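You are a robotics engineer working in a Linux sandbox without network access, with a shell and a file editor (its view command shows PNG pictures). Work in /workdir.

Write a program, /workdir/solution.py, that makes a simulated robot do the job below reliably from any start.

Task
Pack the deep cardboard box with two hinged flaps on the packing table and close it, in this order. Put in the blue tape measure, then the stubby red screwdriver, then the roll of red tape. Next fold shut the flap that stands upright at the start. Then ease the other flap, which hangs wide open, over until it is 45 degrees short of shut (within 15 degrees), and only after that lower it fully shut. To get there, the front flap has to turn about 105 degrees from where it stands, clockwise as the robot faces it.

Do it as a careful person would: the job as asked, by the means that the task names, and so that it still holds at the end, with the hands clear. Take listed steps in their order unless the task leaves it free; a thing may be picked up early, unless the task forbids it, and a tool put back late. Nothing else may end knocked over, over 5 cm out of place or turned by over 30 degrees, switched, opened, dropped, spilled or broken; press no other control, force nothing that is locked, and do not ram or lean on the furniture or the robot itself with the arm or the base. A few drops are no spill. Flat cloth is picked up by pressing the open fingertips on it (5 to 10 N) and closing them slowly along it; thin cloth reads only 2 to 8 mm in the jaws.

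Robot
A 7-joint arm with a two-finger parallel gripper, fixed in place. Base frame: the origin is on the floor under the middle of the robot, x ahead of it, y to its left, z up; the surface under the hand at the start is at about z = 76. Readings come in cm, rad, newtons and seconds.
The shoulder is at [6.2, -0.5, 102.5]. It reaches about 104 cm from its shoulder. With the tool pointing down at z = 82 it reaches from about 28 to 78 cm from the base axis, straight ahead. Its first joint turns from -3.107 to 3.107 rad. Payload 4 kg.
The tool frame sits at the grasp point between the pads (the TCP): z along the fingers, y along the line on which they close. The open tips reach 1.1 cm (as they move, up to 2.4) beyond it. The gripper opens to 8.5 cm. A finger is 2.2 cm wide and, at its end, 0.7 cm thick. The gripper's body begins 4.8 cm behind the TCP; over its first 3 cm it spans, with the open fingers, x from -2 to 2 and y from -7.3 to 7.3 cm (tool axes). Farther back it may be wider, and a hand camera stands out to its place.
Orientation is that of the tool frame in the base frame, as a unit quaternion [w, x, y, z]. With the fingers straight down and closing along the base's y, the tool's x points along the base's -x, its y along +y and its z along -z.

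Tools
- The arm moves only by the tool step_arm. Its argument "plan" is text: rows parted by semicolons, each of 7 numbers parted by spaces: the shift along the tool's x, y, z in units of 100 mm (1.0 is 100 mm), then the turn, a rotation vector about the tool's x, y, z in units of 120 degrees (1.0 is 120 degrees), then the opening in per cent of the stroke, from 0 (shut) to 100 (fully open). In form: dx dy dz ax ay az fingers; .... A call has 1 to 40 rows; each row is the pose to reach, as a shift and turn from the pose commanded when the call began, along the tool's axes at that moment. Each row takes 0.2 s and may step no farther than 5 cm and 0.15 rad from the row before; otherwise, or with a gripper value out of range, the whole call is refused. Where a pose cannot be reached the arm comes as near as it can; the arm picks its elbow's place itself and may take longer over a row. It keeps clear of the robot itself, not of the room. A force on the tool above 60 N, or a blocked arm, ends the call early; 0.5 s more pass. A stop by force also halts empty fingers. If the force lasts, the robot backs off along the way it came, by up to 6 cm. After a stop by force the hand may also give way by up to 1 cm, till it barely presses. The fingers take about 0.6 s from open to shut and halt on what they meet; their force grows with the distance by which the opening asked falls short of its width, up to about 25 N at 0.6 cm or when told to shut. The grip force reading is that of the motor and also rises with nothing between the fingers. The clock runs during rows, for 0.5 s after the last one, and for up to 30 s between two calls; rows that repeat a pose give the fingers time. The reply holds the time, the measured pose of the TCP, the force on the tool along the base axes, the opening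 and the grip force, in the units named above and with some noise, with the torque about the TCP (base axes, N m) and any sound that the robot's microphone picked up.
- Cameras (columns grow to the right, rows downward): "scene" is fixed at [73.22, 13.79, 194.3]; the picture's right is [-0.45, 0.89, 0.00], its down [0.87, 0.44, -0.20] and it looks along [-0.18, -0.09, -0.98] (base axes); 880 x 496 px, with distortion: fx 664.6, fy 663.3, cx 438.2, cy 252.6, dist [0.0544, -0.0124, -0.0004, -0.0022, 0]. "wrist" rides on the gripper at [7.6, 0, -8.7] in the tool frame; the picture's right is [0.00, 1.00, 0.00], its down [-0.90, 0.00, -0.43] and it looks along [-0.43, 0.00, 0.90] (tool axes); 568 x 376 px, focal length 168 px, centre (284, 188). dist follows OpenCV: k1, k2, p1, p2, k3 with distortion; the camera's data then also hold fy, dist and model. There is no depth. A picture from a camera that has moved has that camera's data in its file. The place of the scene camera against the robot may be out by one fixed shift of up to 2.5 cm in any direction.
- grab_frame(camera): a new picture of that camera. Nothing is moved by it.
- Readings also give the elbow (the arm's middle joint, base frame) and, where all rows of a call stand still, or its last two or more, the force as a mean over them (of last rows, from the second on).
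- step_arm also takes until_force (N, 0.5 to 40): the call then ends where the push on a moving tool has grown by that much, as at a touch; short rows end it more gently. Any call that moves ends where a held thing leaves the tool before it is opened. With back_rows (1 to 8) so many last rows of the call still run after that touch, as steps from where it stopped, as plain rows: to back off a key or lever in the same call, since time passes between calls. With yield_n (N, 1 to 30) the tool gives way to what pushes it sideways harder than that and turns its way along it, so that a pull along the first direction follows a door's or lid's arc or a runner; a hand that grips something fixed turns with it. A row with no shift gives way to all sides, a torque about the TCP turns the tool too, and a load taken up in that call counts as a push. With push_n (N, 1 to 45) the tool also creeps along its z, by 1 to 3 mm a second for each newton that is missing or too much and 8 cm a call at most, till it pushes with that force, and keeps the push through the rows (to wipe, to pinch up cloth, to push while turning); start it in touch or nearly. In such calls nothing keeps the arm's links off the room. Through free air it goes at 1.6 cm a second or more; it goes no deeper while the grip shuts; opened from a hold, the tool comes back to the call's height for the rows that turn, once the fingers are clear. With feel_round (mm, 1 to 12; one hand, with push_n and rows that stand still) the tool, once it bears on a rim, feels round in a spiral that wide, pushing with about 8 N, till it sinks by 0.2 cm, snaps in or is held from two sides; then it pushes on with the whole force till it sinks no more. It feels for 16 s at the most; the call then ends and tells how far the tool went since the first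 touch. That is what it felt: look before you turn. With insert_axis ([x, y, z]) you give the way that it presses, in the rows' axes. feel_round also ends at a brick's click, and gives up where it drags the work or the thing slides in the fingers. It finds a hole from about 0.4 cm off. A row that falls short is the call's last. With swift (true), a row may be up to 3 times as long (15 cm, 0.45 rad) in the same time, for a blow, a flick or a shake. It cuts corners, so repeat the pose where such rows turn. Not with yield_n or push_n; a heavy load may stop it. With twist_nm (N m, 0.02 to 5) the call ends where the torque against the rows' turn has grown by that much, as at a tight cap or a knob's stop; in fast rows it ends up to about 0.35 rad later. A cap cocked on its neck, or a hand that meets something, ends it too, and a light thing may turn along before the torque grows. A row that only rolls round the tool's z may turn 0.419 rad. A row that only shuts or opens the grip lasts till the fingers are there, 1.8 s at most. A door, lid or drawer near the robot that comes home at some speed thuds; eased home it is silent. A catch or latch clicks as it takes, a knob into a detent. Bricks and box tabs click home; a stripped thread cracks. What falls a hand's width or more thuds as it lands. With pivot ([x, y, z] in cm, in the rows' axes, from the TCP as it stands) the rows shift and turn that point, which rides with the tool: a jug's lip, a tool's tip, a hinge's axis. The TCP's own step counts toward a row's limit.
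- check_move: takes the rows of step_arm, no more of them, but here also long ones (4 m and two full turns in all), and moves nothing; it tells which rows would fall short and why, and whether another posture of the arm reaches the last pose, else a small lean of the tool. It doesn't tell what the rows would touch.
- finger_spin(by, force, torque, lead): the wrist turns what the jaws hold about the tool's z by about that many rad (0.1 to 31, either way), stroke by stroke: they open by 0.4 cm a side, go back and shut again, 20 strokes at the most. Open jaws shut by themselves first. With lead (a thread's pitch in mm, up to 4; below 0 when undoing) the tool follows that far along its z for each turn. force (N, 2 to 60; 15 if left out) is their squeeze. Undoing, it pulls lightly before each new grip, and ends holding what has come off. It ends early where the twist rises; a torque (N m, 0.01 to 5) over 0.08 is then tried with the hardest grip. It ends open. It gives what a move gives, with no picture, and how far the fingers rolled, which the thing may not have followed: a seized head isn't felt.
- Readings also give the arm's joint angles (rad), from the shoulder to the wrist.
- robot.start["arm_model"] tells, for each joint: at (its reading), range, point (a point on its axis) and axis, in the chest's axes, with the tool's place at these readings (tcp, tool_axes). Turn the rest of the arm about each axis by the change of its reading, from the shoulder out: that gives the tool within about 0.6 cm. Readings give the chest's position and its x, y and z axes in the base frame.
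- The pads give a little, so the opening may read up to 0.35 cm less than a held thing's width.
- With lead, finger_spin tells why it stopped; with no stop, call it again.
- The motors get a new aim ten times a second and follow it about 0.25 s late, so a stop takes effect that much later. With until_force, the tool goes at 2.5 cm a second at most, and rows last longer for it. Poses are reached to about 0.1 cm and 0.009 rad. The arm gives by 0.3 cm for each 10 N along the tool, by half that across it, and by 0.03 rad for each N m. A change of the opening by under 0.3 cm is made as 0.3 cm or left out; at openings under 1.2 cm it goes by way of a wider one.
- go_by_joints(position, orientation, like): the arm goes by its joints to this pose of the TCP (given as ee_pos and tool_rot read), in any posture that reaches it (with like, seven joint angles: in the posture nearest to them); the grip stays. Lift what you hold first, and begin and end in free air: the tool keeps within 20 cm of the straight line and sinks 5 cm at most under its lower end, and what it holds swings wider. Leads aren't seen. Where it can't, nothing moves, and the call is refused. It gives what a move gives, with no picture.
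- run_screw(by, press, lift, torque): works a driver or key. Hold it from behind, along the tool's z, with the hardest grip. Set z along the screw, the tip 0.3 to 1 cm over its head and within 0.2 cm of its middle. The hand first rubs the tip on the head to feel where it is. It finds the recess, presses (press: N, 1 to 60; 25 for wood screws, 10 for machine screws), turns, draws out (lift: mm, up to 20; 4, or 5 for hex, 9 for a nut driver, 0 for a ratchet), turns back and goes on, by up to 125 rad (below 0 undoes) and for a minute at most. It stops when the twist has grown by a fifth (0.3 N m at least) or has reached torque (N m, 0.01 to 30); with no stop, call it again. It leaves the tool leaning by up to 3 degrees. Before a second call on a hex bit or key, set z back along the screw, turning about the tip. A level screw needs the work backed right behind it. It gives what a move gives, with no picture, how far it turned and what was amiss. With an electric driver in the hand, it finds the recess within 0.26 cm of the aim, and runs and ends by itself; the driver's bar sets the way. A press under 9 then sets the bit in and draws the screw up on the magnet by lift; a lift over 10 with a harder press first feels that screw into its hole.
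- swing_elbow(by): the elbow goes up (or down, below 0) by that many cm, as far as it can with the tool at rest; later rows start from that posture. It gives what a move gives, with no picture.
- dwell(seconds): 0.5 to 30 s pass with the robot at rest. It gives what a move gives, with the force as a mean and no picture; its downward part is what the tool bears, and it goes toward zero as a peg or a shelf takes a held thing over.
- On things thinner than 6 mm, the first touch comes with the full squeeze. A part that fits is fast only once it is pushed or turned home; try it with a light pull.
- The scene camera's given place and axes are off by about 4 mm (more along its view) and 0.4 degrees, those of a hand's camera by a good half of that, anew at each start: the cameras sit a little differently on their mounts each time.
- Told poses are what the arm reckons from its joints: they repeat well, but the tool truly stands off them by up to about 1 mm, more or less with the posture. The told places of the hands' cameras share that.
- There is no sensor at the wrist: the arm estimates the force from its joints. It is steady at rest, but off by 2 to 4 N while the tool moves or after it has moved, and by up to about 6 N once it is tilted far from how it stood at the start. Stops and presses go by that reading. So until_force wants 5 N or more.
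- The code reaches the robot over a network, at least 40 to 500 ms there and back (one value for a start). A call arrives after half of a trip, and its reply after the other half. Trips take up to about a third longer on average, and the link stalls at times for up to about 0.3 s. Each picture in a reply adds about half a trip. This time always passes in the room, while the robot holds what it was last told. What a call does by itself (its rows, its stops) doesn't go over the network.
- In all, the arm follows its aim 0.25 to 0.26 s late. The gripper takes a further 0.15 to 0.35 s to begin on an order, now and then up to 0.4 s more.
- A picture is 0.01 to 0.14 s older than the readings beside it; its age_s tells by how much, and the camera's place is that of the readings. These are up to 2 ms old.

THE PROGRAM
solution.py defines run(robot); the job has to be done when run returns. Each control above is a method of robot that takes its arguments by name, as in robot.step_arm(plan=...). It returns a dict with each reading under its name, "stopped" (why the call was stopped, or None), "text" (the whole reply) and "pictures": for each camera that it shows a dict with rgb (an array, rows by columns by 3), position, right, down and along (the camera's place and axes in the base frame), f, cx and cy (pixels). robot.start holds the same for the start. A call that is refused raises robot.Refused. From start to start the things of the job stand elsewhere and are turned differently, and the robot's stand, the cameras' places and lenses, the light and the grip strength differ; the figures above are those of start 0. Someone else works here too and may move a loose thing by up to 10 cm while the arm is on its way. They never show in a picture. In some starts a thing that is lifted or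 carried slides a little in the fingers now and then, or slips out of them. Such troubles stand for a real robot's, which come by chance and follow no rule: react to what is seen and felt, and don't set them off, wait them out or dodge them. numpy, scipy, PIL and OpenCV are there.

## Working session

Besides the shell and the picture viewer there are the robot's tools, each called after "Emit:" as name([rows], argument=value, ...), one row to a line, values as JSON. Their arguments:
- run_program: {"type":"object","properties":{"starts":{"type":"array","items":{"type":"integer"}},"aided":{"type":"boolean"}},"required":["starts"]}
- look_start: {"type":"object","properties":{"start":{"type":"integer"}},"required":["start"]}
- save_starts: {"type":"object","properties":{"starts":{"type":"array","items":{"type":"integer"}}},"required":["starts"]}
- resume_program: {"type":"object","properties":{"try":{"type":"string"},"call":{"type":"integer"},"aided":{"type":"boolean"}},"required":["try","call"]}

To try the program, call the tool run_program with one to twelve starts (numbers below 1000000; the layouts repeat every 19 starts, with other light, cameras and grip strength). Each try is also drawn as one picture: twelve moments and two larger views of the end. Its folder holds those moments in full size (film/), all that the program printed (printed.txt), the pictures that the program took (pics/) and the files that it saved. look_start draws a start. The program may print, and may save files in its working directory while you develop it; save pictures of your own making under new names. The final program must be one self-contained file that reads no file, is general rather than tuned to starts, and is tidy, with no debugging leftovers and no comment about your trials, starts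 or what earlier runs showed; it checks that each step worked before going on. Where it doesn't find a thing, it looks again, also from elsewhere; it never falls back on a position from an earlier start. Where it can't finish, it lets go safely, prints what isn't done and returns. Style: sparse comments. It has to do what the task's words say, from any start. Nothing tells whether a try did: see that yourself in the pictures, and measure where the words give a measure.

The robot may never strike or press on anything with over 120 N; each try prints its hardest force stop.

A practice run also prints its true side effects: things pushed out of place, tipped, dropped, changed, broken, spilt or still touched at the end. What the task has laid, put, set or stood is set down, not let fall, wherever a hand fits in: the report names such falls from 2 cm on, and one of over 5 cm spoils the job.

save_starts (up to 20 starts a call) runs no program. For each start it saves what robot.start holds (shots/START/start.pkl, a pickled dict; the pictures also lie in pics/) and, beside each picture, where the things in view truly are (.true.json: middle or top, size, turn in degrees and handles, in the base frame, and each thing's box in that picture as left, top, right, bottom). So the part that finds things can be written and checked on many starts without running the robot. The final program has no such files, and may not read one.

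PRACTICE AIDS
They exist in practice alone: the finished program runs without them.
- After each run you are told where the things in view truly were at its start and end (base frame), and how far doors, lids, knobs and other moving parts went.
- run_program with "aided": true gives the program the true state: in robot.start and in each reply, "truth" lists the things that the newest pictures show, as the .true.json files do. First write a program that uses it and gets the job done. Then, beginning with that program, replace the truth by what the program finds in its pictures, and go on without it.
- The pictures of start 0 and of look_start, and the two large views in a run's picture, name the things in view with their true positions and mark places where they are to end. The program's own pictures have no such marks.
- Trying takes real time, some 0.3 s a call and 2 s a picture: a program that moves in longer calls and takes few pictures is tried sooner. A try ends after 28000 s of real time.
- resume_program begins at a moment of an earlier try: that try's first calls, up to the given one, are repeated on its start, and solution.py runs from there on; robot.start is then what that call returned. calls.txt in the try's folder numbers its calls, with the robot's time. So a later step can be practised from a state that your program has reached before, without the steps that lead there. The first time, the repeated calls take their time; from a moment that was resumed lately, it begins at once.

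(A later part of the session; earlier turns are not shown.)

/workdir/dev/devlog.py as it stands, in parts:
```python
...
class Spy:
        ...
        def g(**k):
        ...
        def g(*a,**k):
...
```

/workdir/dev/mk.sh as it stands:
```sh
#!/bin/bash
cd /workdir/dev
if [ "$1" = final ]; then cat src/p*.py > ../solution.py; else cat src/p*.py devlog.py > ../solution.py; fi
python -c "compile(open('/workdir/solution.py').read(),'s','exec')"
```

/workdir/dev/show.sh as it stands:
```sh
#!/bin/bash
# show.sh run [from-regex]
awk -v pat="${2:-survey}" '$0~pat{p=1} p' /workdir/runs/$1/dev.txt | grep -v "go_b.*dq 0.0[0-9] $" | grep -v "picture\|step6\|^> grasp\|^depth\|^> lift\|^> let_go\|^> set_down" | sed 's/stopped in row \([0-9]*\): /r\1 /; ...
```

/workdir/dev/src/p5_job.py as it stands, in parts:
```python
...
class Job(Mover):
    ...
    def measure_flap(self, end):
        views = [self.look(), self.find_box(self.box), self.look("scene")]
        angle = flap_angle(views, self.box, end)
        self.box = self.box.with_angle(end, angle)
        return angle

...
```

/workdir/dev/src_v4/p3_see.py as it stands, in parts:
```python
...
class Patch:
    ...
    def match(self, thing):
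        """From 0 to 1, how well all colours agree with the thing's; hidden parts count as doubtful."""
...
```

Emit:
run_program(starts=[113], aided=true)

```text
start 113: the program ran to its end; ended at 156 s after 65 calls; force stops 0; side effects: none; picture: runs/033_start113/film.png
truly, at the start (base frame, cm): tape measure middle [45.2, 25.0, 79.3], turned -73.0 degrees; open cardboard box middle [74.1, 5.7, 89.5], turned 170.0 degrees; stubby screwdriver middle [48.0, 1.6, 77.6], turned 99.0 degrees; insulating tape middle [46.3, -17.3, 76.9], turned 120.0 degrees; back flap middle [70.8, -13.8, 112.6], turned to 90.0 degrees (shut 0.0, open 170.0); front flap middle [78.8, 33.5, 107.9], turned to 150.3 degrees (shut 0.0, open 170.0)
truly, at the end (base frame, cm): tape measure middle [74.9, -6.2, 79.7], turned -147.0 degrees; open cardboard box middle [74.1, 5.7, 89.5], turned 170.0 degrees; stubby screwdriver middle [48.0, 1.6, 77.6], turned 99.0 degrees; insulating tape middle [46.3, -17.3, 76.9], turned 120.0 degrees; back flap middle [70.8, -13.8, 112.6], turned to 90.0 degrees (shut 0.0, open 170.0); front flap middle [78.8, 33.5, 107.9], turned to 150.5 degrees (shut 0.0, open 170.0)
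truly, parts that move: back flap turns from 0 (shut) to 170 (open) degrees: 90 at the start, 90 to 90 on the way, 90 at the end; front flap turns from 0 (shut) to 170 (open) degrees: 150.3 at the start, 150.3 to 150.5 on the way, 150.5 at the end
The box is packed and shut.
calls 65 cpu 25 stops 0 approaches 3 pushes 0
```

```bash
cd /workdir/dev; ./show.sh 033_start113 INJECT | grep -v "spot screw\|spot roll" | uniq -c | cut -c5-140 | head -40; ./mk.sh
```

```text
  1 INJECT tray off by 4
  1 spot tape measure s0 m0.86 err 0.47 0deg true [65.9, 32.6, 79.3] tilt 1
  3 best_path FAILED
  1 > make_room:measure
  1 search_tray [80. 55. 80.]
  1 spot tape measure s0 m0.85 err 0.34 -1deg true [65.9, 32.6, 79.3] tilt 1
  2 best_path gap 1.67
  1 > approach:measure
  1   #36 step t82.7 [56.75, 34.98, 93.82] F[1.1, 0.6, 0.7] w6.05 g0 
  1 spot tape measure s0 m0.90 err 0.85 -1deg true [65.9, 32.6, 79.3] tilt 1
  1 best_path gap 1.58
  1   #40 step10 t99.7 [66.25, 31.76, 79.75] F[-0.3, 1.0, 1.5] w6.05 g0 
  1 fit_thing at grasp m0.75 moved 1.95
  1   #42 step t102.5 [64.57, 32.43, 90.43] F[-0.2, 0.7, 0.6] w6.05 g0 
  1 spot tape measure s0 m0.87 err 0.95 -2deg true [65.9, 32.6, 79.3] tilt 1
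  1 best_path gap 1.60
  1 > approach:measure
  1   #44 step t105.7 [64.58, 32.42, 90.41] F[-0.8, 0.9, 0.4] w6.05 g0 
  1 spot tape measure s0 m0.88 err 0.87 -2deg true [65.9, 32.6, 79.3] tilt 1
  1 best_path gap 1.61
  1   #47 step10 t113.8 [66.11, 31.68, 79.77] F[-1.2, 0.0, -0.7] w6.05 g0 
  1 fit_thing at grasp m0.76 moved 1.20
  1   #49 step t116.2 [66.06, 31.74, 80.01] F[-1.7, 0.9, 2.0] w3.20 g22 
  1 best_path gap 2.74
  1   #51 step t119.4 [64.43, 32.25, 90.44] F[0.4, 1.3, -3.4] w3.20 g22 
  1 lift True
  1 > put_in:measure
  1 refit_box 0.41 err [-0.59  0.3 ] 0.1deg
  1   #58 step15 t139.9 [72.86, -4.65, 85.36] F[1.5, 1.5, -1.7] w3.20 g22 
  1   #60 step t144.9 [73.49, -5.35, 81.72] F[0.4, 0.9, -3.4] w3.20 g22 
  1   #62 step t148.6 [73.7, -5.59, 80.98] F[2.5, 3.3, 1.6] w4.48 g0 
  1   #63 step t151.2 [74.83, -3.44, 90.96] F[0.1, 0.8, -1.2] w4.45 g0 
  1 spot_in_box tape measure s0 m0.88 err 1.01 -1deg true [74.9, -6.2, 79.7] tilt 1
  1   #65 step t155.7 [78.85, -1.45, 111.69] F[0.7, -0.4, 0.0] w4.45 g0 
  1 put_in True
  1 > pack:screwdriver
  1 > pack:tape
  1 > fold (-1, 0, 5)
  1 > fold (1, 45, 10)
  1 > fold (1, 0, 5)
```

Emit:
run_program(starts=[122,119,120,121,123,124,126,127,128,129,130,131], aided=true)

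```text
start 122: the program ran to its end; ended at 326 s after 149 calls; force stops 0; side effects: none; picture: runs/034_start122/film.png
truly, at the start (base frame, cm): tape measure middle [49.5, 25.0, 79.3], turned 159.0 degrees; open cardboard box middle [84.1, 6.9, 89.5], turned -177.0 degrees; stubby screwdriver middle [45.5, 2.5, 77.6], turned -98.0 degrees; insulating tape middle [59.2, -10.8, 76.9], turned 104.0 degrees; back flap middle [85.2, -12.9, 112.6], turned to 90.0 degrees (shut 0.0, open 170.0); front flap middle [82.5, 35.0, 107.9], turned to 150.3 degrees (shut 0.0, open 170.0)
truly, at the end (base frame, cm): open cardboard box middle [84.1, 6.9, 89.5], turned -177.0 degrees; insulating tape middle [85.9, 6.3, 77.3], turned 178.0 degrees; back flap middle [84.7, -3.4, 103.2], turned to 0.3 degrees (shut 0.0, open 170.0); front flap middle [83.5, 17.0, 103.2], turned to 0.5 degrees (shut 0.0, open 170.0)
truly, parts that move: back flap turns from 0 (shut) to 170 (open) degrees: 90 at the start, 0.3 to 90 on the way, 0.3 at the end; front flap turns from 0 (shut) to 170 (open) degrees: 150.3 at the start, 0.5 to 150.8 on the way, 0.5 at the end
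The box is packed and shut.
calls 149 cpu 33 stops 0 approaches 4 pushes 3

start 119: the program ran to its end; ended at 305 s after 148 calls; force stops 0; side effects: none; picture: runs/034_start119/film.png
truly, at the start (base frame, cm): tape measure middle [78.7, 20.8, 79.3], turned 178.0 degrees; open cardboard box middle [70.0, -7.4, 89.5], turned 3.0 degrees; stubby screwdriver middle [47.8, 10.3, 77.6], turned 33.0 degrees; insulating tape middle [33.7, 4.8, 76.9], turned -143.0 degrees; back flap middle [69.0, 12.3, 112.6], turned to 90.0 degrees (shut 0.0, open 170.0); front flap middle [71.4, -35.6, 107.9], turned to 150.3 degrees (shut 0.0, open 170.0)
truly, at the end (base frame, cm): open cardboard box middle [70.0, -7.4, 89.5], turned 3.0 degrees; insulating tape middle [68.8, -7.6, 77.3], turned 159.0 degrees; back flap middle [69.5, 2.9, 103.1], turned to 0.0 degrees (shut 0.0, open 170.0); front flap middle [70.5, -17.5, 103.2], turned to 0.4 degrees (shut 0.0, open 170.0)
truly, parts that move: back flap turns from 0 (shut) to 170 (open) degrees: 90 at the start, 0 to 90 on the way, 0 at the end; front flap turns from 0 (shut) to 170 (open) degrees: 150.3 at the start, 0.4 to 150.8 on the way, 0.4 at the end
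The box is packed and shut.
calls 148 cpu 32 stops 0 approaches 4 pushes 3

start 120: the program ran to its end; ended at 312 s after 136 calls; force stops 0; side effects: none; picture: runs/034_start120/film.png
truly, at the start (base frame, cm): tape measure middle [71.6, 30.4, 79.3], turned 177.0 degrees; open cardboard box middle [54.8, -18.0, 89.5], turned 106.0 degrees; stubby screwdriver middle [40.0, 19.9, 77.6], turned -66.0 degrees; insulating tape middle [53.8, 35.4, 76.9], turned 64.0 degrees; back flap middle [35.8, -23.6, 112.6], turned to 90.0 degrees (shut 0.0, open 170.0); front flap middle [81.9, -10.1, 107.9], turned to 150.3 degrees (shut 0.0, open 170.0)
truly, at the end (base frame, cm): open cardboard box middle [54.8, -18.0, 89.5], turned 106.0 degrees; back flap middle [44.9, -20.9, 103.1], turned to -0.0 degrees (shut 0.0, open 170.0); front flap middle [64.5, -15.2, 103.2], turned to 0.5 degrees (shut 0.0, open 170.0)
truly, parts that move: back flap turns from 0 (shut) to 170 (open) degrees: 90 at the start, 0 to 90 on the way, -0 at the end; front flap turns from 0 (shut) to 170 (open) degrees: 150.3 at the start, 0.5 to 150.7 on the way, 0.5 at the end
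The box is packed and shut.
calls 136 cpu 26 stops 0 approaches 3 pushes 3

start 121: the program ran to its end; ended at 300 s after 136 calls; force stops 0; side effects: none; picture: runs/034_start121/film.png
truly, at the start (base frame, cm): tape measure middle [64.9, -38.2, 79.3], turned -115.0 degrees; open cardboard box middle [36.6, -61.7, 89.5], turned -63.0 degrees; stubby screwdriver middle [60.7, -29.3, 77.6], turned 179.0 degrees; insulating tape middle [40.7, -23.5, 76.9], turned 33.0 degrees; back flap middle [54.3, -52.7, 112.6], turned to 90.0 degrees (shut 0.0, open 170.0); front flap middle [11.4, -74.4, 107.9], turned to 150.3 degrees (shut 0.0, open 170.0)
truly, at the end (base frame, cm): open cardboard box middle [36.6, -61.7, 89.5], turned -63.0 degrees; insulating tape middle [35.7, -60.8, 77.3], turned 44.0 degrees; back flap middle [45.8, -57.0, 103.2], turned to 0.1 degrees (shut 0.0, open 170.0); front flap middle [27.6, -66.2, 103.2], turned to 0.3 degrees (shut 0.0, open 170.0)
truly, parts that move: back flap turns from 0 (shut) to 170 (open) degrees: 90 at the start, 0.1 to 90 on the way, 0.1 at the end; front flap turns from 0 (shut) to 170 (open) degrees: 150.3 at the start, 0.3 to 150.7 on the way, 0.3 at the end
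The box is packed and shut.
calls 136 cpu 35 stops 0 approaches 3 pushes 3

start 123: the program ran to its end; ended at 307 s after 137 calls; force stops 0; side effects: none; picture: runs/034_start123/film.png
truly, at the start (base frame, cm): tape measure middle [47.7, 20.1, 79.3], turned -177.0 degrees; open cardboard box middle [81.6, -1.4, 89.5], turned 173.0 degrees; stubby screwdriver middle [47.6, 33.5, 77.6], turned -66.0 degrees; insulating tape middle [50.1, -11.2, 76.9], turned -24.0 degrees; back flap middle [79.1, -21.1, 112.6], turned to 90.0 degrees (shut 0.0, open 170.0); front flap middle [85.2, 26.6, 107.9], turned to 150.3 degrees (shut 0.0, open 170.0)
truly, at the end (base frame, cm): open cardboard box middle [81.6, -1.4, 89.5], turned 173.0 degrees; insulating tape middle [80.2, -1.9, 77.3], turned -55.0 degrees; back flap middle [80.3, -11.6, 103.1], turned to -0.0 degrees (shut 0.0, open 170.0); front flap middle [82.9, 8.6, 103.2], turned to 0.4 degrees (shut 0.0, open 170.0)
truly, parts that move: back flap turns from 0 (shut) to 170 (open) degrees: 90 at the start, 0 to 90 on the way, -0 at the end; front flap turns from 0 (shut) to 170 (open) degrees: 150.3 at the start, 0.4 to 150.7 on the way, 0.4 at the end
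The box is packed and shut.
calls 137 cpu 29 stops 0 approaches 3 pushes 3

start 124: the program ran to its end; ended at 382 s after 153 calls; force stops 0; side effects: none; picture: runs/034_start124/film.png
truly, at the start (base frame, cm): tape measure middle [68.2, 20.0, 79.3], turned 95.0 degrees; open cardboard box middle [49.8, -22.4, 89.5], turned 132.0 degrees; stubby screwdriver middle [59.9, 18.7, 77.6], turned -82.0 degrees; insulating tape middle [29.3, 25.6, 76.9], turned 179.0 degrees; back flap middle [35.2, -35.8, 112.6], turned to 90.0 degrees (shut 0.0, open 170.0); front flap middle [70.6, -3.4, 107.9], turned to 150.3 degrees (shut 0.0, open 170.0)
truly, at the end (base frame, cm): open cardboard box middle [49.8, -22.4, 89.5], turned 132.0 degrees; stubby screwdriver middle [55.4, -12.4, 78.0], turned 92.0 degrees; insulating tape middle [48.4, -20.8, 77.3], turned 124.0 degrees; back flap middle [42.2, -29.4, 103.1], turned to -0.0 degrees (shut 0.0, open 170.0); front flap middle [57.3, -15.6, 103.1], turned to 0.1 degrees (shut 0.0, open 170.0)
truly, parts that move: back flap turns from 0 (shut) to 170 (open) degrees: 90 at the start, -0 to 90 on the way, -0 at the end; front flap turns from 0 (shut) to 170 (open) degrees: 150.3 at the start, 0.1 to 150.7 on the way, 0.1 at the end
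The box is packed and shut.
calls 153 cpu 38 stops 1 approaches 5 pushes 3

start 126: the program ran to its end; ended at 336 s after 130 calls; force stops 0; side effects: none; picture: runs/034_start126/film.png
truly, at the start (base frame, cm): tape measure middle [30.1, 40.2, 79.3], turned 53.0 degrees; open cardboard box middle [75.7, 6.5, 89.5], turned -176.0 degrees; stubby screwdriver middle [40.4, 24.8, 77.6], turned 112.0 degrees; insulating tape middle [55.9, 12.5, 76.9], turned 150.0 degrees; back flap middle [77.2, -13.2, 112.6], turned to 90.0 degrees (shut 0.0, open 170.0); front flap middle [73.5, 34.6, 107.9], turned to 150.3 degrees (shut 0.0, open 170.0)
truly, at the end (base frame, cm): open cardboard box middle [75.7, 6.5, 89.5], turned -176.0 degrees; insulating tape middle [74.9, 6.5, 77.3], turned -28.0 degrees; back flap middle [76.5, -3.8, 103.1], turned to -0.0 degrees (shut 0.0, open 170.0); front flap middle [74.9, 16.6, 103.2], turned to 0.3 degrees (shut 0.0, open 170.0)
truly, parts that move: back flap turns from 0 (shut) to 170 (open) degrees: 90 at the start, -0 to 90 on the way, -0 at the end; front flap turns from 0 (shut) to 170 (open) degrees: 150.3 at the start, 0.3 to 150.8 on the way, 0.3 at the end
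The box is packed and shut.
calls 130 cpu 28 stops 0 approaches 3 pushes 3

start 127: the program ran to its end; ended at 345 s after 156 calls; force stops 0; side effects: none; picture: runs/034_start127/film.png
truly, at the start (base frame, cm): tape measure middle [45.4, 66.0, 79.3], turned -157.0 degrees; open cardboard box middle [58.6, 22.9, 89.5], turned -90.0 degrees; stubby screwdriver middle [42.1, 52.7, 77.6], turned -104.0 degrees; insulating tape middle [33.3, 44.8, 76.9], turned 44.0 degrees; back flap middle [78.4, 23.0, 112.6], turned to 90.0 degrees (shut 0.0, open 170.0); front flap middle [30.4, 22.6, 107.9], turned to 150.3 degrees (shut 0.0, open 170.0)
truly, at the end (base frame, cm): open cardboard box middle [58.6, 22.9, 89.5], turned -90.0 degrees; insulating tape middle [59.4, 21.5, 77.3], turned 36.0 degrees; back flap middle [68.9, 22.9, 103.1], turned to 0.1 degrees (shut 0.0, open 170.0); front flap middle [48.5, 22.8, 103.2], turned to 0.1 degrees (shut 0.0, open 170.0)
truly, parts that move: back flap turns from 0 (shut) to 170 (open) degrees: 90 at the start, 0.1 to 90 on the way, 0.1 at the end; front flap turns from 0 (shut) to 170 (open) degrees: 150.3 at the start, 0.1 to 150.7 on the way, 0.1 at the end
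The box is packed and shut.
calls 156 cpu 35 stops 1 approaches 6 pushes 3

start 128: the program ran to its end; ended at 340 s after 156 calls; force stops 0; side effects: none; picture: runs/034_start128/film.png
truly, at the start (base frame, cm): tape measure middle [38.0, 69.3, 79.3], turned -2.0 degrees; open cardboard box middle [50.8, 36.2, 89.5], turned -31.0 degrees; stubby screwdriver middle [25.6, 56.7, 77.6], turned -82.0 degrees; insulating tape middle [8.0, 60.4, 76.9], turned -91.0 degrees; back flap middle [60.9, 53.2, 112.6], turned to 90.0 degrees (shut 0.0, open 170.0); front flap middle [36.3, 12.0, 107.9], turned to 150.3 degrees (shut 0.0, open 170.0)
truly, at the end (base frame, cm): open cardboard box middle [50.8, 36.2, 89.5], turned -31.0 degrees; back flap middle [56.1, 45.1, 103.2], turned to 0.1 degrees (shut 0.0, open 170.0); front flap middle [45.6, 27.5, 103.2], turned to 0.3 degrees (shut 0.0, open 170.0)
truly, parts that move: back flap turns from 0 (shut) to 170 (open) degrees: 90 at the start, 0.1 to 90 on the way, 0.1 at the end; front flap turns from 0 (shut) to 170 (open) degrees: 150.3 at the start, 0.3 to 150.9 on the way, 0.3 at the end
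The box is packed and shut.
calls 156 cpu 30 stops 1 approaches 4 pushes 3

start 129: the program ran to its end; ended at 293 s after 130 calls; force stops 0; side effects: none; picture: runs/034_start129/film.png
truly, at the start (base frame, cm): tape measure middle [46.3, 29.4, 79.3], turned -154.0 degrees; open cardboard box middle [77.7, 16.5, 89.5], turned 173.0 degrees; stubby screwdriver middle [50.4, -1.5, 77.6], turned 160.0 degrees; insulating tape middle [56.9, -20.1, 76.9], turned 41.0 degrees; back flap middle [75.4, -3.2, 112.6], turned to 90.0 degrees (shut 0.0, open 170.0); front flap middle [81.0, 44.5, 107.9], turned to 150.3 degrees (shut 0.0, open 170.0)
truly, at the end (base frame, cm): open cardboard box middle [77.7, 16.5, 89.5], turned 173.0 degrees; insulating tape middle [76.8, 16.6, 77.3], turned 11.0 degrees; back flap middle [76.5, 6.3, 103.1], turned to -0.0 degrees (shut 0.0, open 170.0); front flap middle [78.9, 26.6, 103.2], turned to 0.5 degrees (shut 0.0, open 170.0)
truly, parts that move: back flap turns from 0 (shut) to 170 (open) degrees: 90 at the start, 0 to 90 on the way, -0 at the end; front flap turns from 0 (shut) to 170 (open) degrees: 150.3 at the start, 0.5 to 150.8 on the way, 0.5 at the end
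The box is packed and shut.
calls 130 cpu 32 stops 0 approaches 3 pushes 3

start 130: the program ran to its end; ended at 350 s after 145 calls; force stops 0; side effects: none; picture: runs/034_start130/film.png
truly, at the start (base frame, cm): tape measure middle [35.9, -22.8, 79.3], turned 119.0 degrees; open cardboard box middle [71.7, -18.5, 89.5], turned 137.0 degrees; stubby screwdriver middle [34.0, -5.0, 77.6], turned -160.0 degrees; insulating tape middle [30.8, -33.9, 76.9], turned 88.0 degrees; back flap middle [58.2, -33.0, 112.6], turned to 90.0 degrees (shut 0.0, open 170.0); front flap middle [90.9, 2.1, 107.9], turned to 150.3 degrees (shut 0.0, open 170.0)
truly, at the end (base frame, cm): open cardboard box middle [71.7, -18.5, 89.5], turned 137.0 degrees; insulating tape middle [71.9, -17.0, 77.3], turned 145.0 degrees; back flap middle [64.7, -26.1, 103.1], turned to -0.0 degrees (shut 0.0, open 170.0); front flap middle [78.6, -11.1, 103.2], turned to 0.6 degrees (shut 0.0, open 170.0)
truly, parts that move: back flap turns from 0 (shut) to 170 (open) degrees: 90 at the start, -0 to 90 on the way, -0 at the end; front flap turns from 0 (shut) to 170 (open) degrees: 150.3 at the start, 0.6 to 150.7 on the way, 0.6 at the end
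The box is packed and shut.
calls 145 cpu 33 stops 0 approaches 4 pushes 3

start 131: the program ran to its end; ended at 378 s after 158 calls; force stops 0; side effects: none; picture: runs/034_start131/film.png
truly, at the start (base frame, cm): tape measure middle [55.7, 29.9, 79.3], turned -80.0 degrees; open cardboard box middle [77.7, -19.1, 89.5], turned -172.0 degrees; stubby screwdriver middle [35.5, 22.9, 77.6], turned 120.0 degrees; insulating tape middle [42.4, -26.7, 76.9], turned 62.0 degrees; back flap middle [80.6, -38.7, 112.6], turned to 90.0 degrees (shut 0.0, open 170.0); front flap middle [73.6, 8.8, 107.9], turned to 150.3 degrees (shut 0.0, open 170.0)
truly, at the end (base frame, cm): tape measure middle [78.0, -29.0, 79.7], turned -129.0 degrees; open cardboard box middle [77.7, -19.1, 89.5], turned -172.0 degrees; insulating tape middle [75.4, -19.5, 77.3], turned 78.0 degrees; back flap middle [79.2, -29.3, 103.1], turned to -0.0 degrees (shut 0.0, open 170.0); front flap middle [76.2, -9.1, 103.2], turned to 0.2 degrees (shut 0.0, open 170.0)
truly, parts that move: back flap turns from 0 (shut) to 170 (open) degrees: 90 at the start, 0 to 90 on the way, -0 at the end; front flap turns from 0 (shut) to 170 (open) degrees: 150.3 at the start, 0.2 to 150.8 on the way, 0.2 at the end
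The box is packed and shut.
calls 158 cpu 43 stops 1 approaches 5 pushes 3
```

```bash
cd /workdir/dev; OMP_NUM_THREADS=1 python d14.py 034; grep -h "^flap_angle" ../runs/034*/dev.txt | awk 'NR%3==2' | tr '\n' ';' | sed 's/flap_angle//g'
```

```text
034_start119 in maxF 3.9 gap 2.0 planfail 0 travelfail 0 left 0 slid 0 dev 0 box 0.53 tray refused 5
034_start120 in maxF 5.7 gap 1.8 planfail 0 travelfail 0 left 0 slid 0 dev 0.12 box 0.56 tray refused 2
034_start121 in maxF 4.3 gap 2.3 planfail 0 travelfail 0 left 0 slid 0 dev 0 box 0.53 tray refused 4
034_start122 in maxF 4.7 gap 1.8 planfail 0 travelfail 0 left 0 slid 0 dev 0.09 box 0.50 tray refused 4
034_start123 in maxF 8.0 gap 2.1 planfail 0 travelfail 0 left 0 slid 0 dev 0 box 0.52 tray refused 3
034_start124 in maxF 3.3 gap 2.2 planfail 0 travelfail 1 left 1 slid 0 dev 0.11 box 0.56 tray refused 1
034_start126 in maxF 5.3 gap 2.3 planfail 0 travelfail 0 left 0 slid 0 dev 0 box 0.54 tray refused 5
034_start127 in maxF 4.6 gap 1.5 planfail 0 travelfail 0 left 1 slid 1 dev 0.12 box 0.50 tray refused 1
034_start128 in maxF 6.0 gap 1.4 planfail 0 travelfail 1 left 1 slid 0 dev 0.11 box 0.54 tray refused 2
034_start129 in maxF 3.8 gap 2.1 planfail 0 travelfail 0 left 0 slid 0 dev 0 box 0.46 tray refused 2
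034_start130 in maxF 6.0 gap 2.0 planfail 0 travelfail 0 left 0 slid 0 dev 0 box 0.50 tray refused 3
034_start131 in maxF 7.9 gap 2.0 planfail 0 travelfail 1 left 1 slid 0 dev 0 box 0.52 tray refused 4
 46 true [0.2, 46.0]; 45 true [-0.0, 45.0]; 47 true [0.3, 46.6]; 47 true [0.4, 46.0]; 46 true [-0.0, 45.6]; 46 true [-0.0, 45.7]; 47 true [0.1, 46.4]; 47 true [0.3, 45.8]; 47 true [0.3, 45.5]; 47 true [-0.0, 46.2]; 45 true [-0.0, 45.1]; 45 true [0.0, 44.3];
```

```bash
cd /workdir/runs; python - <<'E'
import glob,re,numpy as np,collections
D=collections.defaultdict(list)
for f in sorted(glob.glob('0*/dev.txt')):
    if f[:3]<'023' or f[:3] in('027','033'): continue
    L=open(f).read().split('\n'); item=''; pic=''; dep=[]; folds=0; r=f[4:-8].replace('start','')
    for i,l in enumerate(L):
        if l.startswith('> pack:'): item=l[7:]
        if l.startswith('> fold'): folds+=1
        if 'picture' in l: pic=' '.join(l.split()[2:])
        m=re.match(r'search_box (\S+)',l)
        if m: D['box '+pic+' fold%d'%folds].append((float(m[1]),r))
        m=re.match(r'refit_box (\S+)',l)
        if m: D['refit'].append((float(m[1]),r))
        nm={'measure':'tape measure','screwdriver':'screwdriver','tape':'roll of tape'}.get(item,'?')
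        if pic.startswith('wrist approach') and l.startswith('spot '+nm):
            m=re.search(r' m(\S+) err',l); D['pregrasp '+item].append((float(m[1]) if m else 0,r))
        if l.startswith('depth_in_hand'): dep.append(float(l.split()[1]))
        if l.startswith('lift '):
            w=[re.search(r' w(\S+)',k) for k in L[i-5:i]]; w=float([x for x in w if x][-1][1])
            if w>1.2: D['slide '+item].append((-round(dep[-1]-dep[-2],1),r)); D['width '+item].append((w,r))
        if 'step10' in l and 'STOP' in l: D['touch in approach'].append((0,r))
        if 'step15' in l and 'STOP' in l and 'left the tool' not in l: D['touch in descent'].append((0,r))
for k in sorted(D):
    v=sorted(D[k]); print(k,len(v),' '.join('%g@%s'%x for x in v[:8]),'... max %g'%v[-1][0])
E
```

```text
Traceback (most recent call last):
  File "<stdin>", line 19, in <module>
ValueError: could not convert string to float: 'rist'
```

```bash
cd /workdir/dev; cat > margins.py <<'E'
import glob,re,numpy as np,collections,os,sys
os.chdir('/workdir/runs')
D=collections.defaultdict(list)
for f in sorted(glob.glob('0*/dev.txt')):
    if f[:3]<sys.argv[1] or f[:3] in('027','033'): continue
    L=open(f).read().split('\n'); item=''; pic=''; dep=[]; folds=0; r=f[4:-8].replace('start','')
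    for i,l in enumerate(L):
        if l.startswith('> pack:'): item=l[7:]
        if l.startswith('> fold'): folds+=1
        if 'picture' in l: pic=' '.join(l.split()[2:])
        m=re.match(r'search_box (\S+)',l)
        if m: D['box '+pic+' fold%d'%folds].append((float(m[1]),r))
        m=re.match(r'refit_box (\S+)',l)
        if m: D['refit'].append((float(m[1]),r))
        nm={'measure':'tape measure','screwdriver':'screwdriver','tape':'roll of tape'}.get(item,'?')
        if pic.startswith('wrist approach') and l.startswith('spot '+nm):
            m=re.search(r' m(\S+) err',l); D['pregrasp '+item].append((float(m[1]) if m else 0,r))
        if l.startswith('depth_in_hand'): dep.append(float(l.split()[1]))
        if l.startswith('lift '):
            w=[re.search(r' w(\d\S+)',k) for k in L[i-5:i]]; w=float([x for x in w if x][-1][1])
            if w>1.2: D['slide '+item].append((-round(dep[-1]-dep[-2],1),r)); D['width '+item].append((w,r))
        if 'step10' in l and 'STOP' in l: D['touch in approach'].append((0,r))
        if 'step15' in l and 'STOP' in l and 'left the tool' not in l: D['touch in descent'].append((0,r))
for k in sorted(D):
    v=sorted(D[k]); print(k,len(v),' '.join('%g@%s'%x for x in v[:8]),'... max %g'%v[-1][0])
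E
python margins.py 023
```

```text
box scene survey fold0 80 0.47@103 0.47@103 0.48@84 0.49@111 0.49@113 0.49@129 0.49@65 0.5@122 ... max 0.68
box wrist find_box fold0 100 0.45@53 0.45@8 0.46@129 0.47@8 0.48@75 0.48@8 0.49@51 0.49@65 ... max 0.65
box wrist find_box fold1 77 0.43@80 0.44@118 0.45@61 0.49@53 0.49@54 0.49@75 0.49@89 0.5@51 ... max 0.62
box wrist find_box fold2 73 0.44@92 0.45@111 0.47@116 0.47@54 0.48@61 0.48@73 0.48@75 0.5@118 ... max 0.61
box wrist find_box fold3 73 0.39@61 0.4@118 0.43@80 0.44@53 0.44@75 0.46@89 0.47@116 0.49@110 ... max 0.62
pregrasp measure 178 0.81@93 0.82@113 0.82@87 0.83@113 0.83@113 0.84@111 0.84@56 0.84@93 ... max 0.97
pregrasp screwdriver 125 0@71 0.75@61 0.75@72 0.76@58 0.78@54 0.78@89 0.79@56 0.8@49 ... max 0.94
pregrasp tape 105 0.87@86 0.89@86 0.9@67 0.9@67 0.91@109 0.91@124 0.92@111 0.92@62 ... max 0.97
refit 221 0.24@11 0.32@122 0.32@125 0.33@49 0.33@8 0.33@87 0.34@103 0.34@141 ... max 0.6
slide measure 97 -3.6@72 -3.2@127 -2.6@49 -1@91 -0.6@110 -0.4@125 -0.4@54 -0.2@115 ... max 0.6
slide screwdriver 85 -0.2@117 -0.2@56 -0.2@71 -0@103 -0@103 -0@109 -0@11 -0@110 ... max 0.4
slide tape 77 -0.8@61 -0.2@103 -0.2@109 -0.2@111 -0.2@119 -0.2@124 -0.2@128 -0.2@141 ... max 0.2
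touch in approach 2 0@125 0@125 ... max 0
width measure 97 3.19@127 3.19@128 3.19@81 3.2@119 3.2@49 3.2@62 3.2@72 3.23@52 ... max 7.2
width screwdriver 85 3.2@80 3.4@56 3.45@72 3.49@92 3.51@67 3.51@87 3.52@116 3.52@117 ... max 3.65
width tape 77 5.98@49 6@118 6@127 6@131 6@51 6@61 6@61 6@80 ... max 6.21
```

```bash
cd /workdir/runs; grep -B3 -A4 "step10.*STOP" 032_start125/dev.txt | grep -v picture | cut -c1-130
```

```text
spot roll of tape s0 m0.97 err 0.14 0deg true [47.3, -12.3, 76.9] tilt 0
best_path gap 5.00
  #86 step10 t183.8 [47.45, -12.39, 78.98] F[-1.2, -1.2, 2.2] w8.56 g0 STOP[stopped in row 11: the force on the tool changed by as
  #87 step t184.6 [47.39, -12.42, 80.64] F[-1.9, -1.8, -0.9] w8.53 g0 
  #88 step10 t186.6 [47.48, -12.46, 78.99] F[-1.1, 0.3, -0.3] w8.53 g0 STOP[stopped in row 3: the force on the tool changed by as 
  #89 step t188.9 [47.08, -12.21, 89.09] F[-0.6, 0.3, -2.0] w8.53 g0 
spot roll of tape s0 m0.97 err 0.20 0deg true [51.3, -7.3, 76.9] tilt 0
> grasp:tape
```

Emit:
run_program(starts=[132,133,134,135,136,137,138,139,140,142,143,144], aided=true)

```text
start 132: the program ran to its end; ended at 285 s after 131 calls; force stops 0; side effects: none; picture: runs/035_start132/film.png
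truly, at the start (base frame, cm): tape measure middle [45.2, 25.0, 79.3], turned -73.0 degrees; open cardboard box middle [74.1, 5.7, 89.5], turned 170.0 degrees; stubby screwdriver middle [48.0, 1.6, 77.6], turned 99.0 degrees; insulating tape middle [46.3, -17.3, 76.9], turned 120.0 degrees; back flap middle [70.8, -13.8, 112.6], turned to 90.0 degrees (shut 0.0, open 170.0); front flap middle [78.8, 33.5, 107.9], turned to 150.3 degrees (shut 0.0, open 170.0)
truly, at the end (base frame, cm): open cardboard box middle [74.1, 5.7, 89.5], turned 170.0 degrees; insulating tape middle [73.4, 5.7, 77.3], turned -168.0 degrees; back flap middle [72.4, -4.5, 103.1], turned to -0.0 degrees (shut 0.0, open 170.0); front flap middle [75.8, 15.7, 103.1], turned to -0.0 degrees (shut 0.0, open 170.0)
truly, parts that move: back flap turns from 0 (shut) to 170 (open) degrees: 90 at the start, -0 to 90 on the way, -0 at the end; front flap turns from 0 (shut) to 170 (open) degrees: 150.3 at the start, -0 to 150.7 on the way, -0 at the end
The box is packed and shut.
calls 131 cpu 32 stops 0 approaches 3 pushes 3

start 133: the program ran to its end; ended at 294 s after 132 calls; force stops 0; side effects: none; picture: runs/035_start133/film.png
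truly, at the start (base frame, cm): tape measure middle [47.8, 12.8, 79.3], turned 79.0 degrees; open cardboard box middle [75.5, 9.6, 89.5], turned -156.0 degrees; stubby screwdriver middle [33.1, 1.2, 77.6], turned 77.0 degrees; insulating tape middle [43.0, -16.1, 76.9], turned -177.0 degrees; back flap middle [83.6, -8.5, 112.6], turned to 90.0 degrees (shut 0.0, open 170.0); front flap middle [64.0, 35.4, 107.9], turned to 150.3 degrees (shut 0.0, open 170.0)
truly, at the end (base frame, cm): open cardboard box middle [75.5, 9.6, 89.5], turned -156.0 degrees; insulating tape middle [74.0, 8.8, 77.3], turned -165.0 degrees; back flap middle [79.7, 0.2, 103.1], turned to -0.0 degrees (shut 0.0, open 170.0); front flap middle [71.4, 18.8, 103.2], turned to 0.6 degrees (shut 0.0, open 170.0)
truly, parts that move: back flap turns from 0 (shut) to 170 (open) degrees: 90 at the start, -0 to 90 on the way, -0 at the end; front flap turns from 0 (shut) to 170 (open) degrees: 150.3 at the start, 0.6 to 150.7 on the way, 0.6 at the end
The box is packed and shut.
calls 132 cpu 27 stops 0 approaches 3 pushes 3

start 134: the program ran to its end; ended at 324 s after 147 calls; force stops 0; side effects: none; picture: runs/035_start134/film.png
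truly, at the start (base frame, cm): tape measure middle [73.2, 24.9, 79.3], turned -36.0 degrees; open cardboard box middle [45.9, -15.3, 89.5], turned -5.0 degrees; stubby screwdriver middle [71.2, 5.4, 77.6], turned 11.0 degrees; insulating tape middle [55.9, 23.8, 76.9], turned -93.0 degrees; back flap middle [47.8, 4.4, 112.6], turned to 90.0 degrees (shut 0.0, open 170.0); front flap middle [43.2, -43.4, 107.9], turned to 150.3 degrees (shut 0.0, open 170.0)
truly, at the end (base frame, cm): open cardboard box middle [45.9, -15.3, 89.5], turned -5.0 degrees; insulating tape middle [45.8, -14.6, 77.3], turned 163.0 degrees; back flap middle [46.9, -5.0, 103.1], turned to -0.0 degrees (shut 0.0, open 170.0); front flap middle [45.0, -25.4, 103.2], turned to 0.3 degrees (shut 0.0, open 170.0)
truly, parts that move: back flap turns from 0 (shut) to 170 (open) degrees: 90 at the start, -0 to 90 on the way, -0 at the end; front flap turns from 0 (shut) to 170 (open) degrees: 150.3 at the start, 0.3 to 150.7 on the way, 0.3 at the end
The box is packed and shut.
calls 147 cpu 33 stops 0 approaches 4 pushes 3

start 135: the program ran to its end; ended at 338 s after 168 calls; force stops 0; side effects: none; picture: runs/035_start135/film.png
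truly, at the start (base frame, cm): tape measure middle [53.2, 27.3, 79.3], turned 104.0 degrees; open cardboard box middle [75.1, 6.7, 89.5], turned -159.0 degrees; stubby screwdriver middle [44.1, 13.8, 77.6], turned -23.0 degrees; insulating tape middle [51.5, 2.3, 76.9], turned -179.0 degrees; back flap middle [82.2, -11.8, 112.6], turned to 90.0 degrees (shut 0.0, open 170.0); front flap middle [65.0, 33.0, 107.9], turned to 150.3 degrees (shut 0.0, open 170.0)
truly, at the end (base frame, cm): open cardboard box middle [75.1, 6.7, 89.5], turned -159.0 degrees; insulating tape middle [83.4, 4.4, 77.3], turned 103.0 degrees; back flap middle [78.8, -2.9, 103.1], turned to -0.0 degrees (shut 0.0, open 170.0); front flap middle [71.5, 16.1, 103.2], turned to 0.4 degrees (shut 0.0, open 170.0)
truly, parts that move: back flap turns from 0 (shut) to 170 (open) degrees: 90 at the start, -0 to 90 on the way, -0 at the end; front flap turns from 0 (shut) to 170 (open) degrees: 150.3 at the start, 0.4 to 150.7 on the way, 0.4 at the end
The roll of tape left the hand over the box and is nowhere outside it.
The box is packed and shut.
calls 168 cpu 40 stops 1 approaches 3 pushes 3

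start 136: the program ran to its end; ended at 327 s after 150 calls; force stops 0; side effects: none; picture: runs/035_start136/film.png
truly, at the start (base frame, cm): tape measure middle [47.8, 12.1, 79.3], turned 12.0 degrees; open cardboard box middle [71.3, 8.3, 89.5], turned -22.0 degrees; stubby screwdriver middle [33.0, -10.9, 77.6], turned -68.0 degrees; insulating tape middle [44.0, -8.5, 76.9], turned 131.0 degrees; back flap middle [78.8, 26.6, 112.6], turned to 90.0 degrees (shut 0.0, open 170.0); front flap middle [60.6, -17.8, 107.9], turned to 150.3 degrees (shut 0.0, open 170.0)
truly, at the end (base frame, cm): tape measure middle [65.3, -2.1, 79.7], turned 17.0 degrees; open cardboard box middle [71.3, 8.3, 89.5], turned -22.0 degrees; insulating tape middle [70.6, 7.8, 77.3], turned 172.0 degrees; back flap middle [75.2, 17.8, 103.2], turned to 0.3 degrees (shut 0.0, open 170.0); front flap middle [60.6, -17.9, 107.8], turned to 150.9 degrees (shut 0.0, open 170.0)
truly, parts that move: back flap turns from 0 (shut) to 170 (open) degrees: 90 at the start, 0.3 to 122.8 on the way, 0.3 at the end; front flap turns from 0 (shut) to 170 (open) degrees: 150.3 at the start, 150.3 to 150.9 on the way, 150.9 at the end
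The box is packed and shut.
calls 150 cpu 45 stops 0 approaches 3 pushes 3

start 137: the program ran to its end; ended at 347 s after 126 calls; force stops 0; side effects: none; picture: runs/035_start137/film.png
truly, at the start (base frame, cm): tape measure middle [50.0, 31.6, 79.3], turned 71.0 degrees; open cardboard box middle [77.0, -6.4, 89.5], turned -46.0 degrees; stubby screwdriver middle [48.4, -5.2, 77.6], turned -95.0 degrees; insulating tape middle [48.3, 6.7, 76.9], turned -35.0 degrees; back flap middle [91.3, 7.3, 112.6], turned to 90.0 degrees (shut 0.0, open 170.0); front flap middle [56.6, -25.9, 107.9], turned to 150.3 degrees (shut 0.0, open 170.0)
truly, at the end (base frame, cm): open cardboard box middle [77.0, -6.4, 89.5], turned -46.0 degrees; insulating tape middle [77.0, -5.2, 77.3], turned -36.0 degrees; back flap middle [84.4, 0.7, 103.1], turned to 0.1 degrees (shut 0.0, open 170.0); front flap middle [69.7, -13.4, 103.2], turned to 0.4 degrees (shut 0.0, open 170.0)
truly, parts that move: back flap turns from 0 (shut) to 170 (open) degrees: 90 at the start, 0.1 to 90 on the way, 0.1 at the end; front flap turns from 0 (shut) to 170 (open) degrees: 150.3 at the start, 0.4 to 150.8 on the way, 0.4 at the end
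The box is packed and shut.
calls 126 cpu 29 stops 1 approaches 3 pushes 3

start 138: the program ran to its end; ended at 299 s after 136 calls; force stops 0; side effects: none; picture: runs/035_start138/film.png
truly, at the start (base frame, cm): tape measure middle [78.7, 20.8, 79.3], turned 178.0 degrees; open cardboard box middle [70.0, -7.4, 89.5], turned 3.0 degrees; stubby screwdriver middle [47.8, 10.3, 77.6], turned 33.0 degrees; insulating tape middle [33.7, 4.8, 76.9], turned -143.0 degrees; back flap middle [69.0, 12.3, 112.6], turned to 90.0 degrees (shut 0.0, open 170.0); front flap middle [71.4, -35.6, 107.9], turned to 150.3 degrees (shut 0.0, open 170.0)
truly, at the end (base frame, cm): open cardboard box middle [70.0, -7.4, 89.5], turned 3.0 degrees; stubby screwdriver middle [70.5, -18.1, 78.0], turned -28.0 degrees; insulating tape middle [68.9, -7.7, 77.3], turned 161.0 degrees; back flap middle [69.5, 2.9, 103.2], turned to 0.3 degrees (shut 0.0, open 170.0); front flap middle [70.5, -17.5, 103.2], turned to 0.6 degrees (shut 0.0, open 170.0)
truly, parts that move: back flap turns from 0 (shut) to 170 (open) degrees: 90 at the start, 0.3 to 90 on the way, 0.3 at the end; front flap turns from 0 (shut) to 170 (open) degrees: 150.3 at the start, 0.6 to 150.8 on the way, 0.6 at the end
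The box is packed and shut.
calls 136 cpu 33 stops 0 approaches 3 pushes 3

start 139: the program ran to its end; ended at 335 s after 165 calls; force stops 0; side effects: none; picture: runs/035_start139/film.png
truly, at the start (base frame, cm): tape measure middle [71.6, 30.4, 79.3], turned 177.0 degrees; open cardboard box middle [54.8, -18.0, 89.5], turned 106.0 degrees; stubby screwdriver middle [40.0, 19.9, 77.6], turned -66.0 degrees; insulating tape middle [53.8, 35.4, 76.9], turned 64.0 degrees; back flap middle [35.8, -23.6, 112.6], turned to 90.0 degrees (shut 0.0, open 170.0); front flap middle [81.9, -10.1, 107.9], turned to 150.3 degrees (shut 0.0, open 170.0)
truly, at the end (base frame, cm): open cardboard box middle [54.8, -18.0, 89.5], turned 106.0 degrees; back flap middle [44.9, -20.9, 103.1], turned to -0.0 degrees (shut 0.0, open 170.0); front flap middle [64.5, -15.2, 103.2], turned to 0.4 degrees (shut 0.0, open 170.0)
truly, parts that move: back flap turns from 0 (shut) to 170 (open) degrees: 90 at the start, 0 to 90 on the way, -0 at the end; front flap turns from 0 (shut) to 170 (open) degrees: 150.3 at the start, 0.4 to 150.7 on the way, 0.4 at the end
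The box is packed and shut.
calls 165 cpu 35 stops 2 approaches 5 pushes 3

start 140: the program ran to its end; ended at 306 s after 132 calls; force stops 0; side effects: none; picture: runs/035_start140/film.png
truly, at the start (base frame, cm): tape measure middle [64.9, -38.2, 79.3], turned -115.0 degrees; open cardboard box middle [36.6, -61.7, 89.5], turned -63.0 degrees; stubby screwdriver middle [60.7, -29.3, 77.6], turned 179.0 degrees; insulating tape middle [40.7, -23.5, 76.9], turned 33.0 degrees; back flap middle [54.3, -52.7, 112.6], turned to 90.0 degrees (shut 0.0, open 170.0); front flap middle [11.4, -74.4, 107.9], turned to 150.3 degrees (shut 0.0, open 170.0)
truly, at the end (base frame, cm): open cardboard box middle [36.6, -61.7, 89.5], turned -63.0 degrees; stubby screwdriver middle [24.9, -63.7, 78.0], turned 158.0 degrees; insulating tape middle [35.6, -60.5, 77.3], turned 44.0 degrees; back flap middle [45.8, -57.0, 103.2], turned to 0.3 degrees (shut 0.0, open 170.0); front flap middle [27.6, -66.2, 103.2], turned to 0.3 degrees (shut 0.0, open 170.0)
truly, parts that move: back flap turns from 0 (shut) to 170 (open) degrees: 90 at the start, 0.3 to 90 on the way, 0.3 at the end; front flap turns from 0 (shut) to 170 (open) degrees: 150.3 at the start, 0.3 to 150.7 on the way, 0.3 at the end
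The box is packed and shut.
calls 132 cpu 36 stops 0 approaches 3 pushes 3

start 142: the program ran to its end; ended at 312 s after 125 calls; force stops 0; side effects: none; picture: runs/035_start142/film.png
truly, at the start (base frame, cm): tape measure middle [47.7, 20.1, 79.3], turned -177.0 degrees; open cardboard box middle [81.6, -1.4, 89.5], turned 173.0 degrees; stubby screwdriver middle [47.6, 33.5, 77.6], turned -66.0 degrees; insulating tape middle [50.1, -11.2, 76.9], turned -24.0 degrees; back flap middle [79.1, -21.1, 112.6], turned to 90.0 degrees (shut 0.0, open 170.0); front flap middle [85.2, 26.6, 107.9], turned to 150.3 degrees (shut 0.0, open 170.0)
truly, at the end (base frame, cm): open cardboard box middle [81.6, -1.4, 89.5], turned 173.0 degrees; insulating tape middle [80.4, -0.6, 77.3], turned 22.0 degrees; back flap middle [80.3, -11.6, 103.1], turned to 0.0 degrees (shut 0.0, open 170.0); front flap middle [82.9, 8.6, 103.2], turned to 0.6 degrees (shut 0.0, open 170.0)
truly, parts that move: back flap turns from 0 (shut) to 170 (open) degrees: 90 at the start, 0 to 90 on the way, 0 at the end; front flap turns from 0 (shut) to 170 (open) degrees: 150.3 at the start, 0.6 to 150.7 on the way, 0.6 at the end
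The box is packed and shut.
calls 125 cpu 28 stops 0 approaches 3 pushes 3

start 143: the program ran to its end; ended at 349 s after 135 calls; force stops 0; side effects: none; picture: runs/035_start143/film.png
truly, at the start (base frame, cm): tape measure middle [68.2, 20.0, 79.3], turned 95.0 degrees; open cardboard box middle [49.8, -22.4, 89.5], turned 132.0 degrees; stubby screwdriver middle [59.9, 18.7, 77.6], turned -82.0 degrees; insulating tape middle [29.3, 25.6, 76.9], turned 179.0 degrees; back flap middle [35.2, -35.8, 112.6], turned to 90.0 degrees (shut 0.0, open 170.0); front flap middle [70.6, -3.4, 107.9], turned to 150.3 degrees (shut 0.0, open 170.0)
truly, at the end (base frame, cm): open cardboard box middle [49.8, -22.4, 89.5], turned 132.0 degrees; insulating tape middle [48.8, -21.6, 77.3], turned 131.0 degrees; back flap middle [42.2, -29.4, 103.2], turned to 0.2 degrees (shut 0.0, open 170.0); front flap middle [57.3, -15.6, 103.2], turned to 0.6 degrees (shut 0.0, open 170.0)
truly, parts that move: back flap turns from 0 (shut) to 170 (open) degrees: 90 at the start, 0.2 to 90 on the way, 0.2 at the end; front flap turns from 0 (shut) to 170 (open) degrees: 150.3 at the start, 0.6 to 150.7 on the way, 0.6 at the end
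The box is packed and shut.
calls 135 cpu 29 stops 0 approaches 3 pushes 3

start 144: the program ran to its end; ended at 366 s after 141 calls; force stops 0; side effects: none; picture: runs/035_start144/film.png
truly, at the start (base frame, cm): tape measure middle [49.6, 17.0, 79.3], turned 90.0 degrees; open cardboard box middle [84.6, -10.0, 89.5], turned 174.0 degrees; stubby screwdriver middle [40.4, 25.0, 77.6], turned 81.0 degrees; insulating tape middle [47.3, -12.3, 76.9], turned -17.0 degrees; back flap middle [82.7, -29.7, 112.6], turned to 90.0 degrees (shut 0.0, open 170.0); front flap middle [87.3, 18.1, 107.9], turned to 150.3 degrees (shut 0.0, open 170.0)
truly, at the end (base frame, cm): tape measure middle [87.2, -18.3, 79.7], turned -96.0 degrees; open cardboard box middle [84.6, -10.0, 89.5], turned 174.0 degrees; insulating tape middle [86.7, -10.0, 77.3], turned -80.0 degrees; back flap middle [83.6, -20.3, 103.1], turned to -0.0 degrees (shut 0.0, open 170.0); front flap middle [85.6, 0.1, 103.2], turned to 0.3 degrees (shut 0.0, open 170.0)
truly, parts that move: back flap turns from 0 (shut) to 170 (open) degrees: 90 at the start, -0 to 90 on the way, -0 at the end; front flap turns from 0 (shut) to 170 (open) degrees: 150.3 at the start, 0.3 to 150.9 on the way, 0.3 at the end
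The box is packed and shut.
calls 141 cpu 32 stops 0 approaches 3 pushes 3
```

```bash
cd /workdir/dev; OMP_NUM_THREADS=1 python d14.py 035; grep -h "^flap_angle" ../runs/035*/dev.txt | awk 'NR%3==2' | tr '\n' ';' | sed 's/flap_angle//g'
```

```text
035_start132 in maxF 10.9 gap 2.1 planfail 0 travelfail 0 left 0 slid 0 dev 0 box 0.50 tray refused 3
035_start133 in maxF 5.8 gap 2.2 planfail 0 travelfail 0 left 0 slid 0 dev 0 box 0.47 NOTRAY refused 2
035_start134 in maxF 3.9 gap 2.4 planfail 0 travelfail 0 left 0 slid 0 dev 0.08 box 0.50 tray refused 3
035_start135 in maxF 5.1 gap 2.2 planfail 0 travelfail 1 left 1 slid 0 dev 1.21 box 0.51 tray refused 4
035_start136 in maxF 4.9 gap 2.0 planfail 0 travelfail 0 left 0 slid 0 dev 0 box 0.34 tray refused 1
035_start137 in maxF 6.6 gap 1.6 planfail 0 travelfail 0 left 1 slid 0 dev 0 box 0.39 tray refused 3
035_start138 in maxF 4.9 gap 2.0 planfail 0 travelfail 0 left 0 slid 0 dev 0 box 0.56 tray refused 3
035_start139 in maxF 5.4 gap 1.8 planfail 0 travelfail 1 left 2 slid 1 dev 0.18 box 0.51 tray refused 3
035_start140 in maxF 5.1 gap 2.3 planfail 0 travelfail 0 left 0 slid 0 dev 0 box 0.54 tray refused 3
035_start142 in maxF 3.5 gap 2.2 planfail 0 travelfail 0 left 0 slid 0 dev 0 box 0.53 tray refused 0
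035_start143 in maxF 5.8 gap 2.2 planfail 0 travelfail 0 left 0 slid 0 dev 0.1 box 0.54 NOTRAY refused 2
035_start144 in maxF 6.5 gap 1.4 planfail 0 travelfail 0 left 0 slid 0 dev 0.08 box 0.55 tray refused 4
 44 true [-0.0, 45.7]; 47 true [-0.0, 45.8]; 46 true [-0.0, 46.9]; 47 true [-0.0, 44.6]; 45 true [43.5, 150.8]; 45 true [0.2, 44.4]; 47 true [0.4, 46.8]; 44 true [-0.0, 44.6]; 47 true [0.5, 46.2]; 47 true [0.2, 46.6]; 48 true [0.4, 46.3]; 47 true [0.1, 46.0];
```

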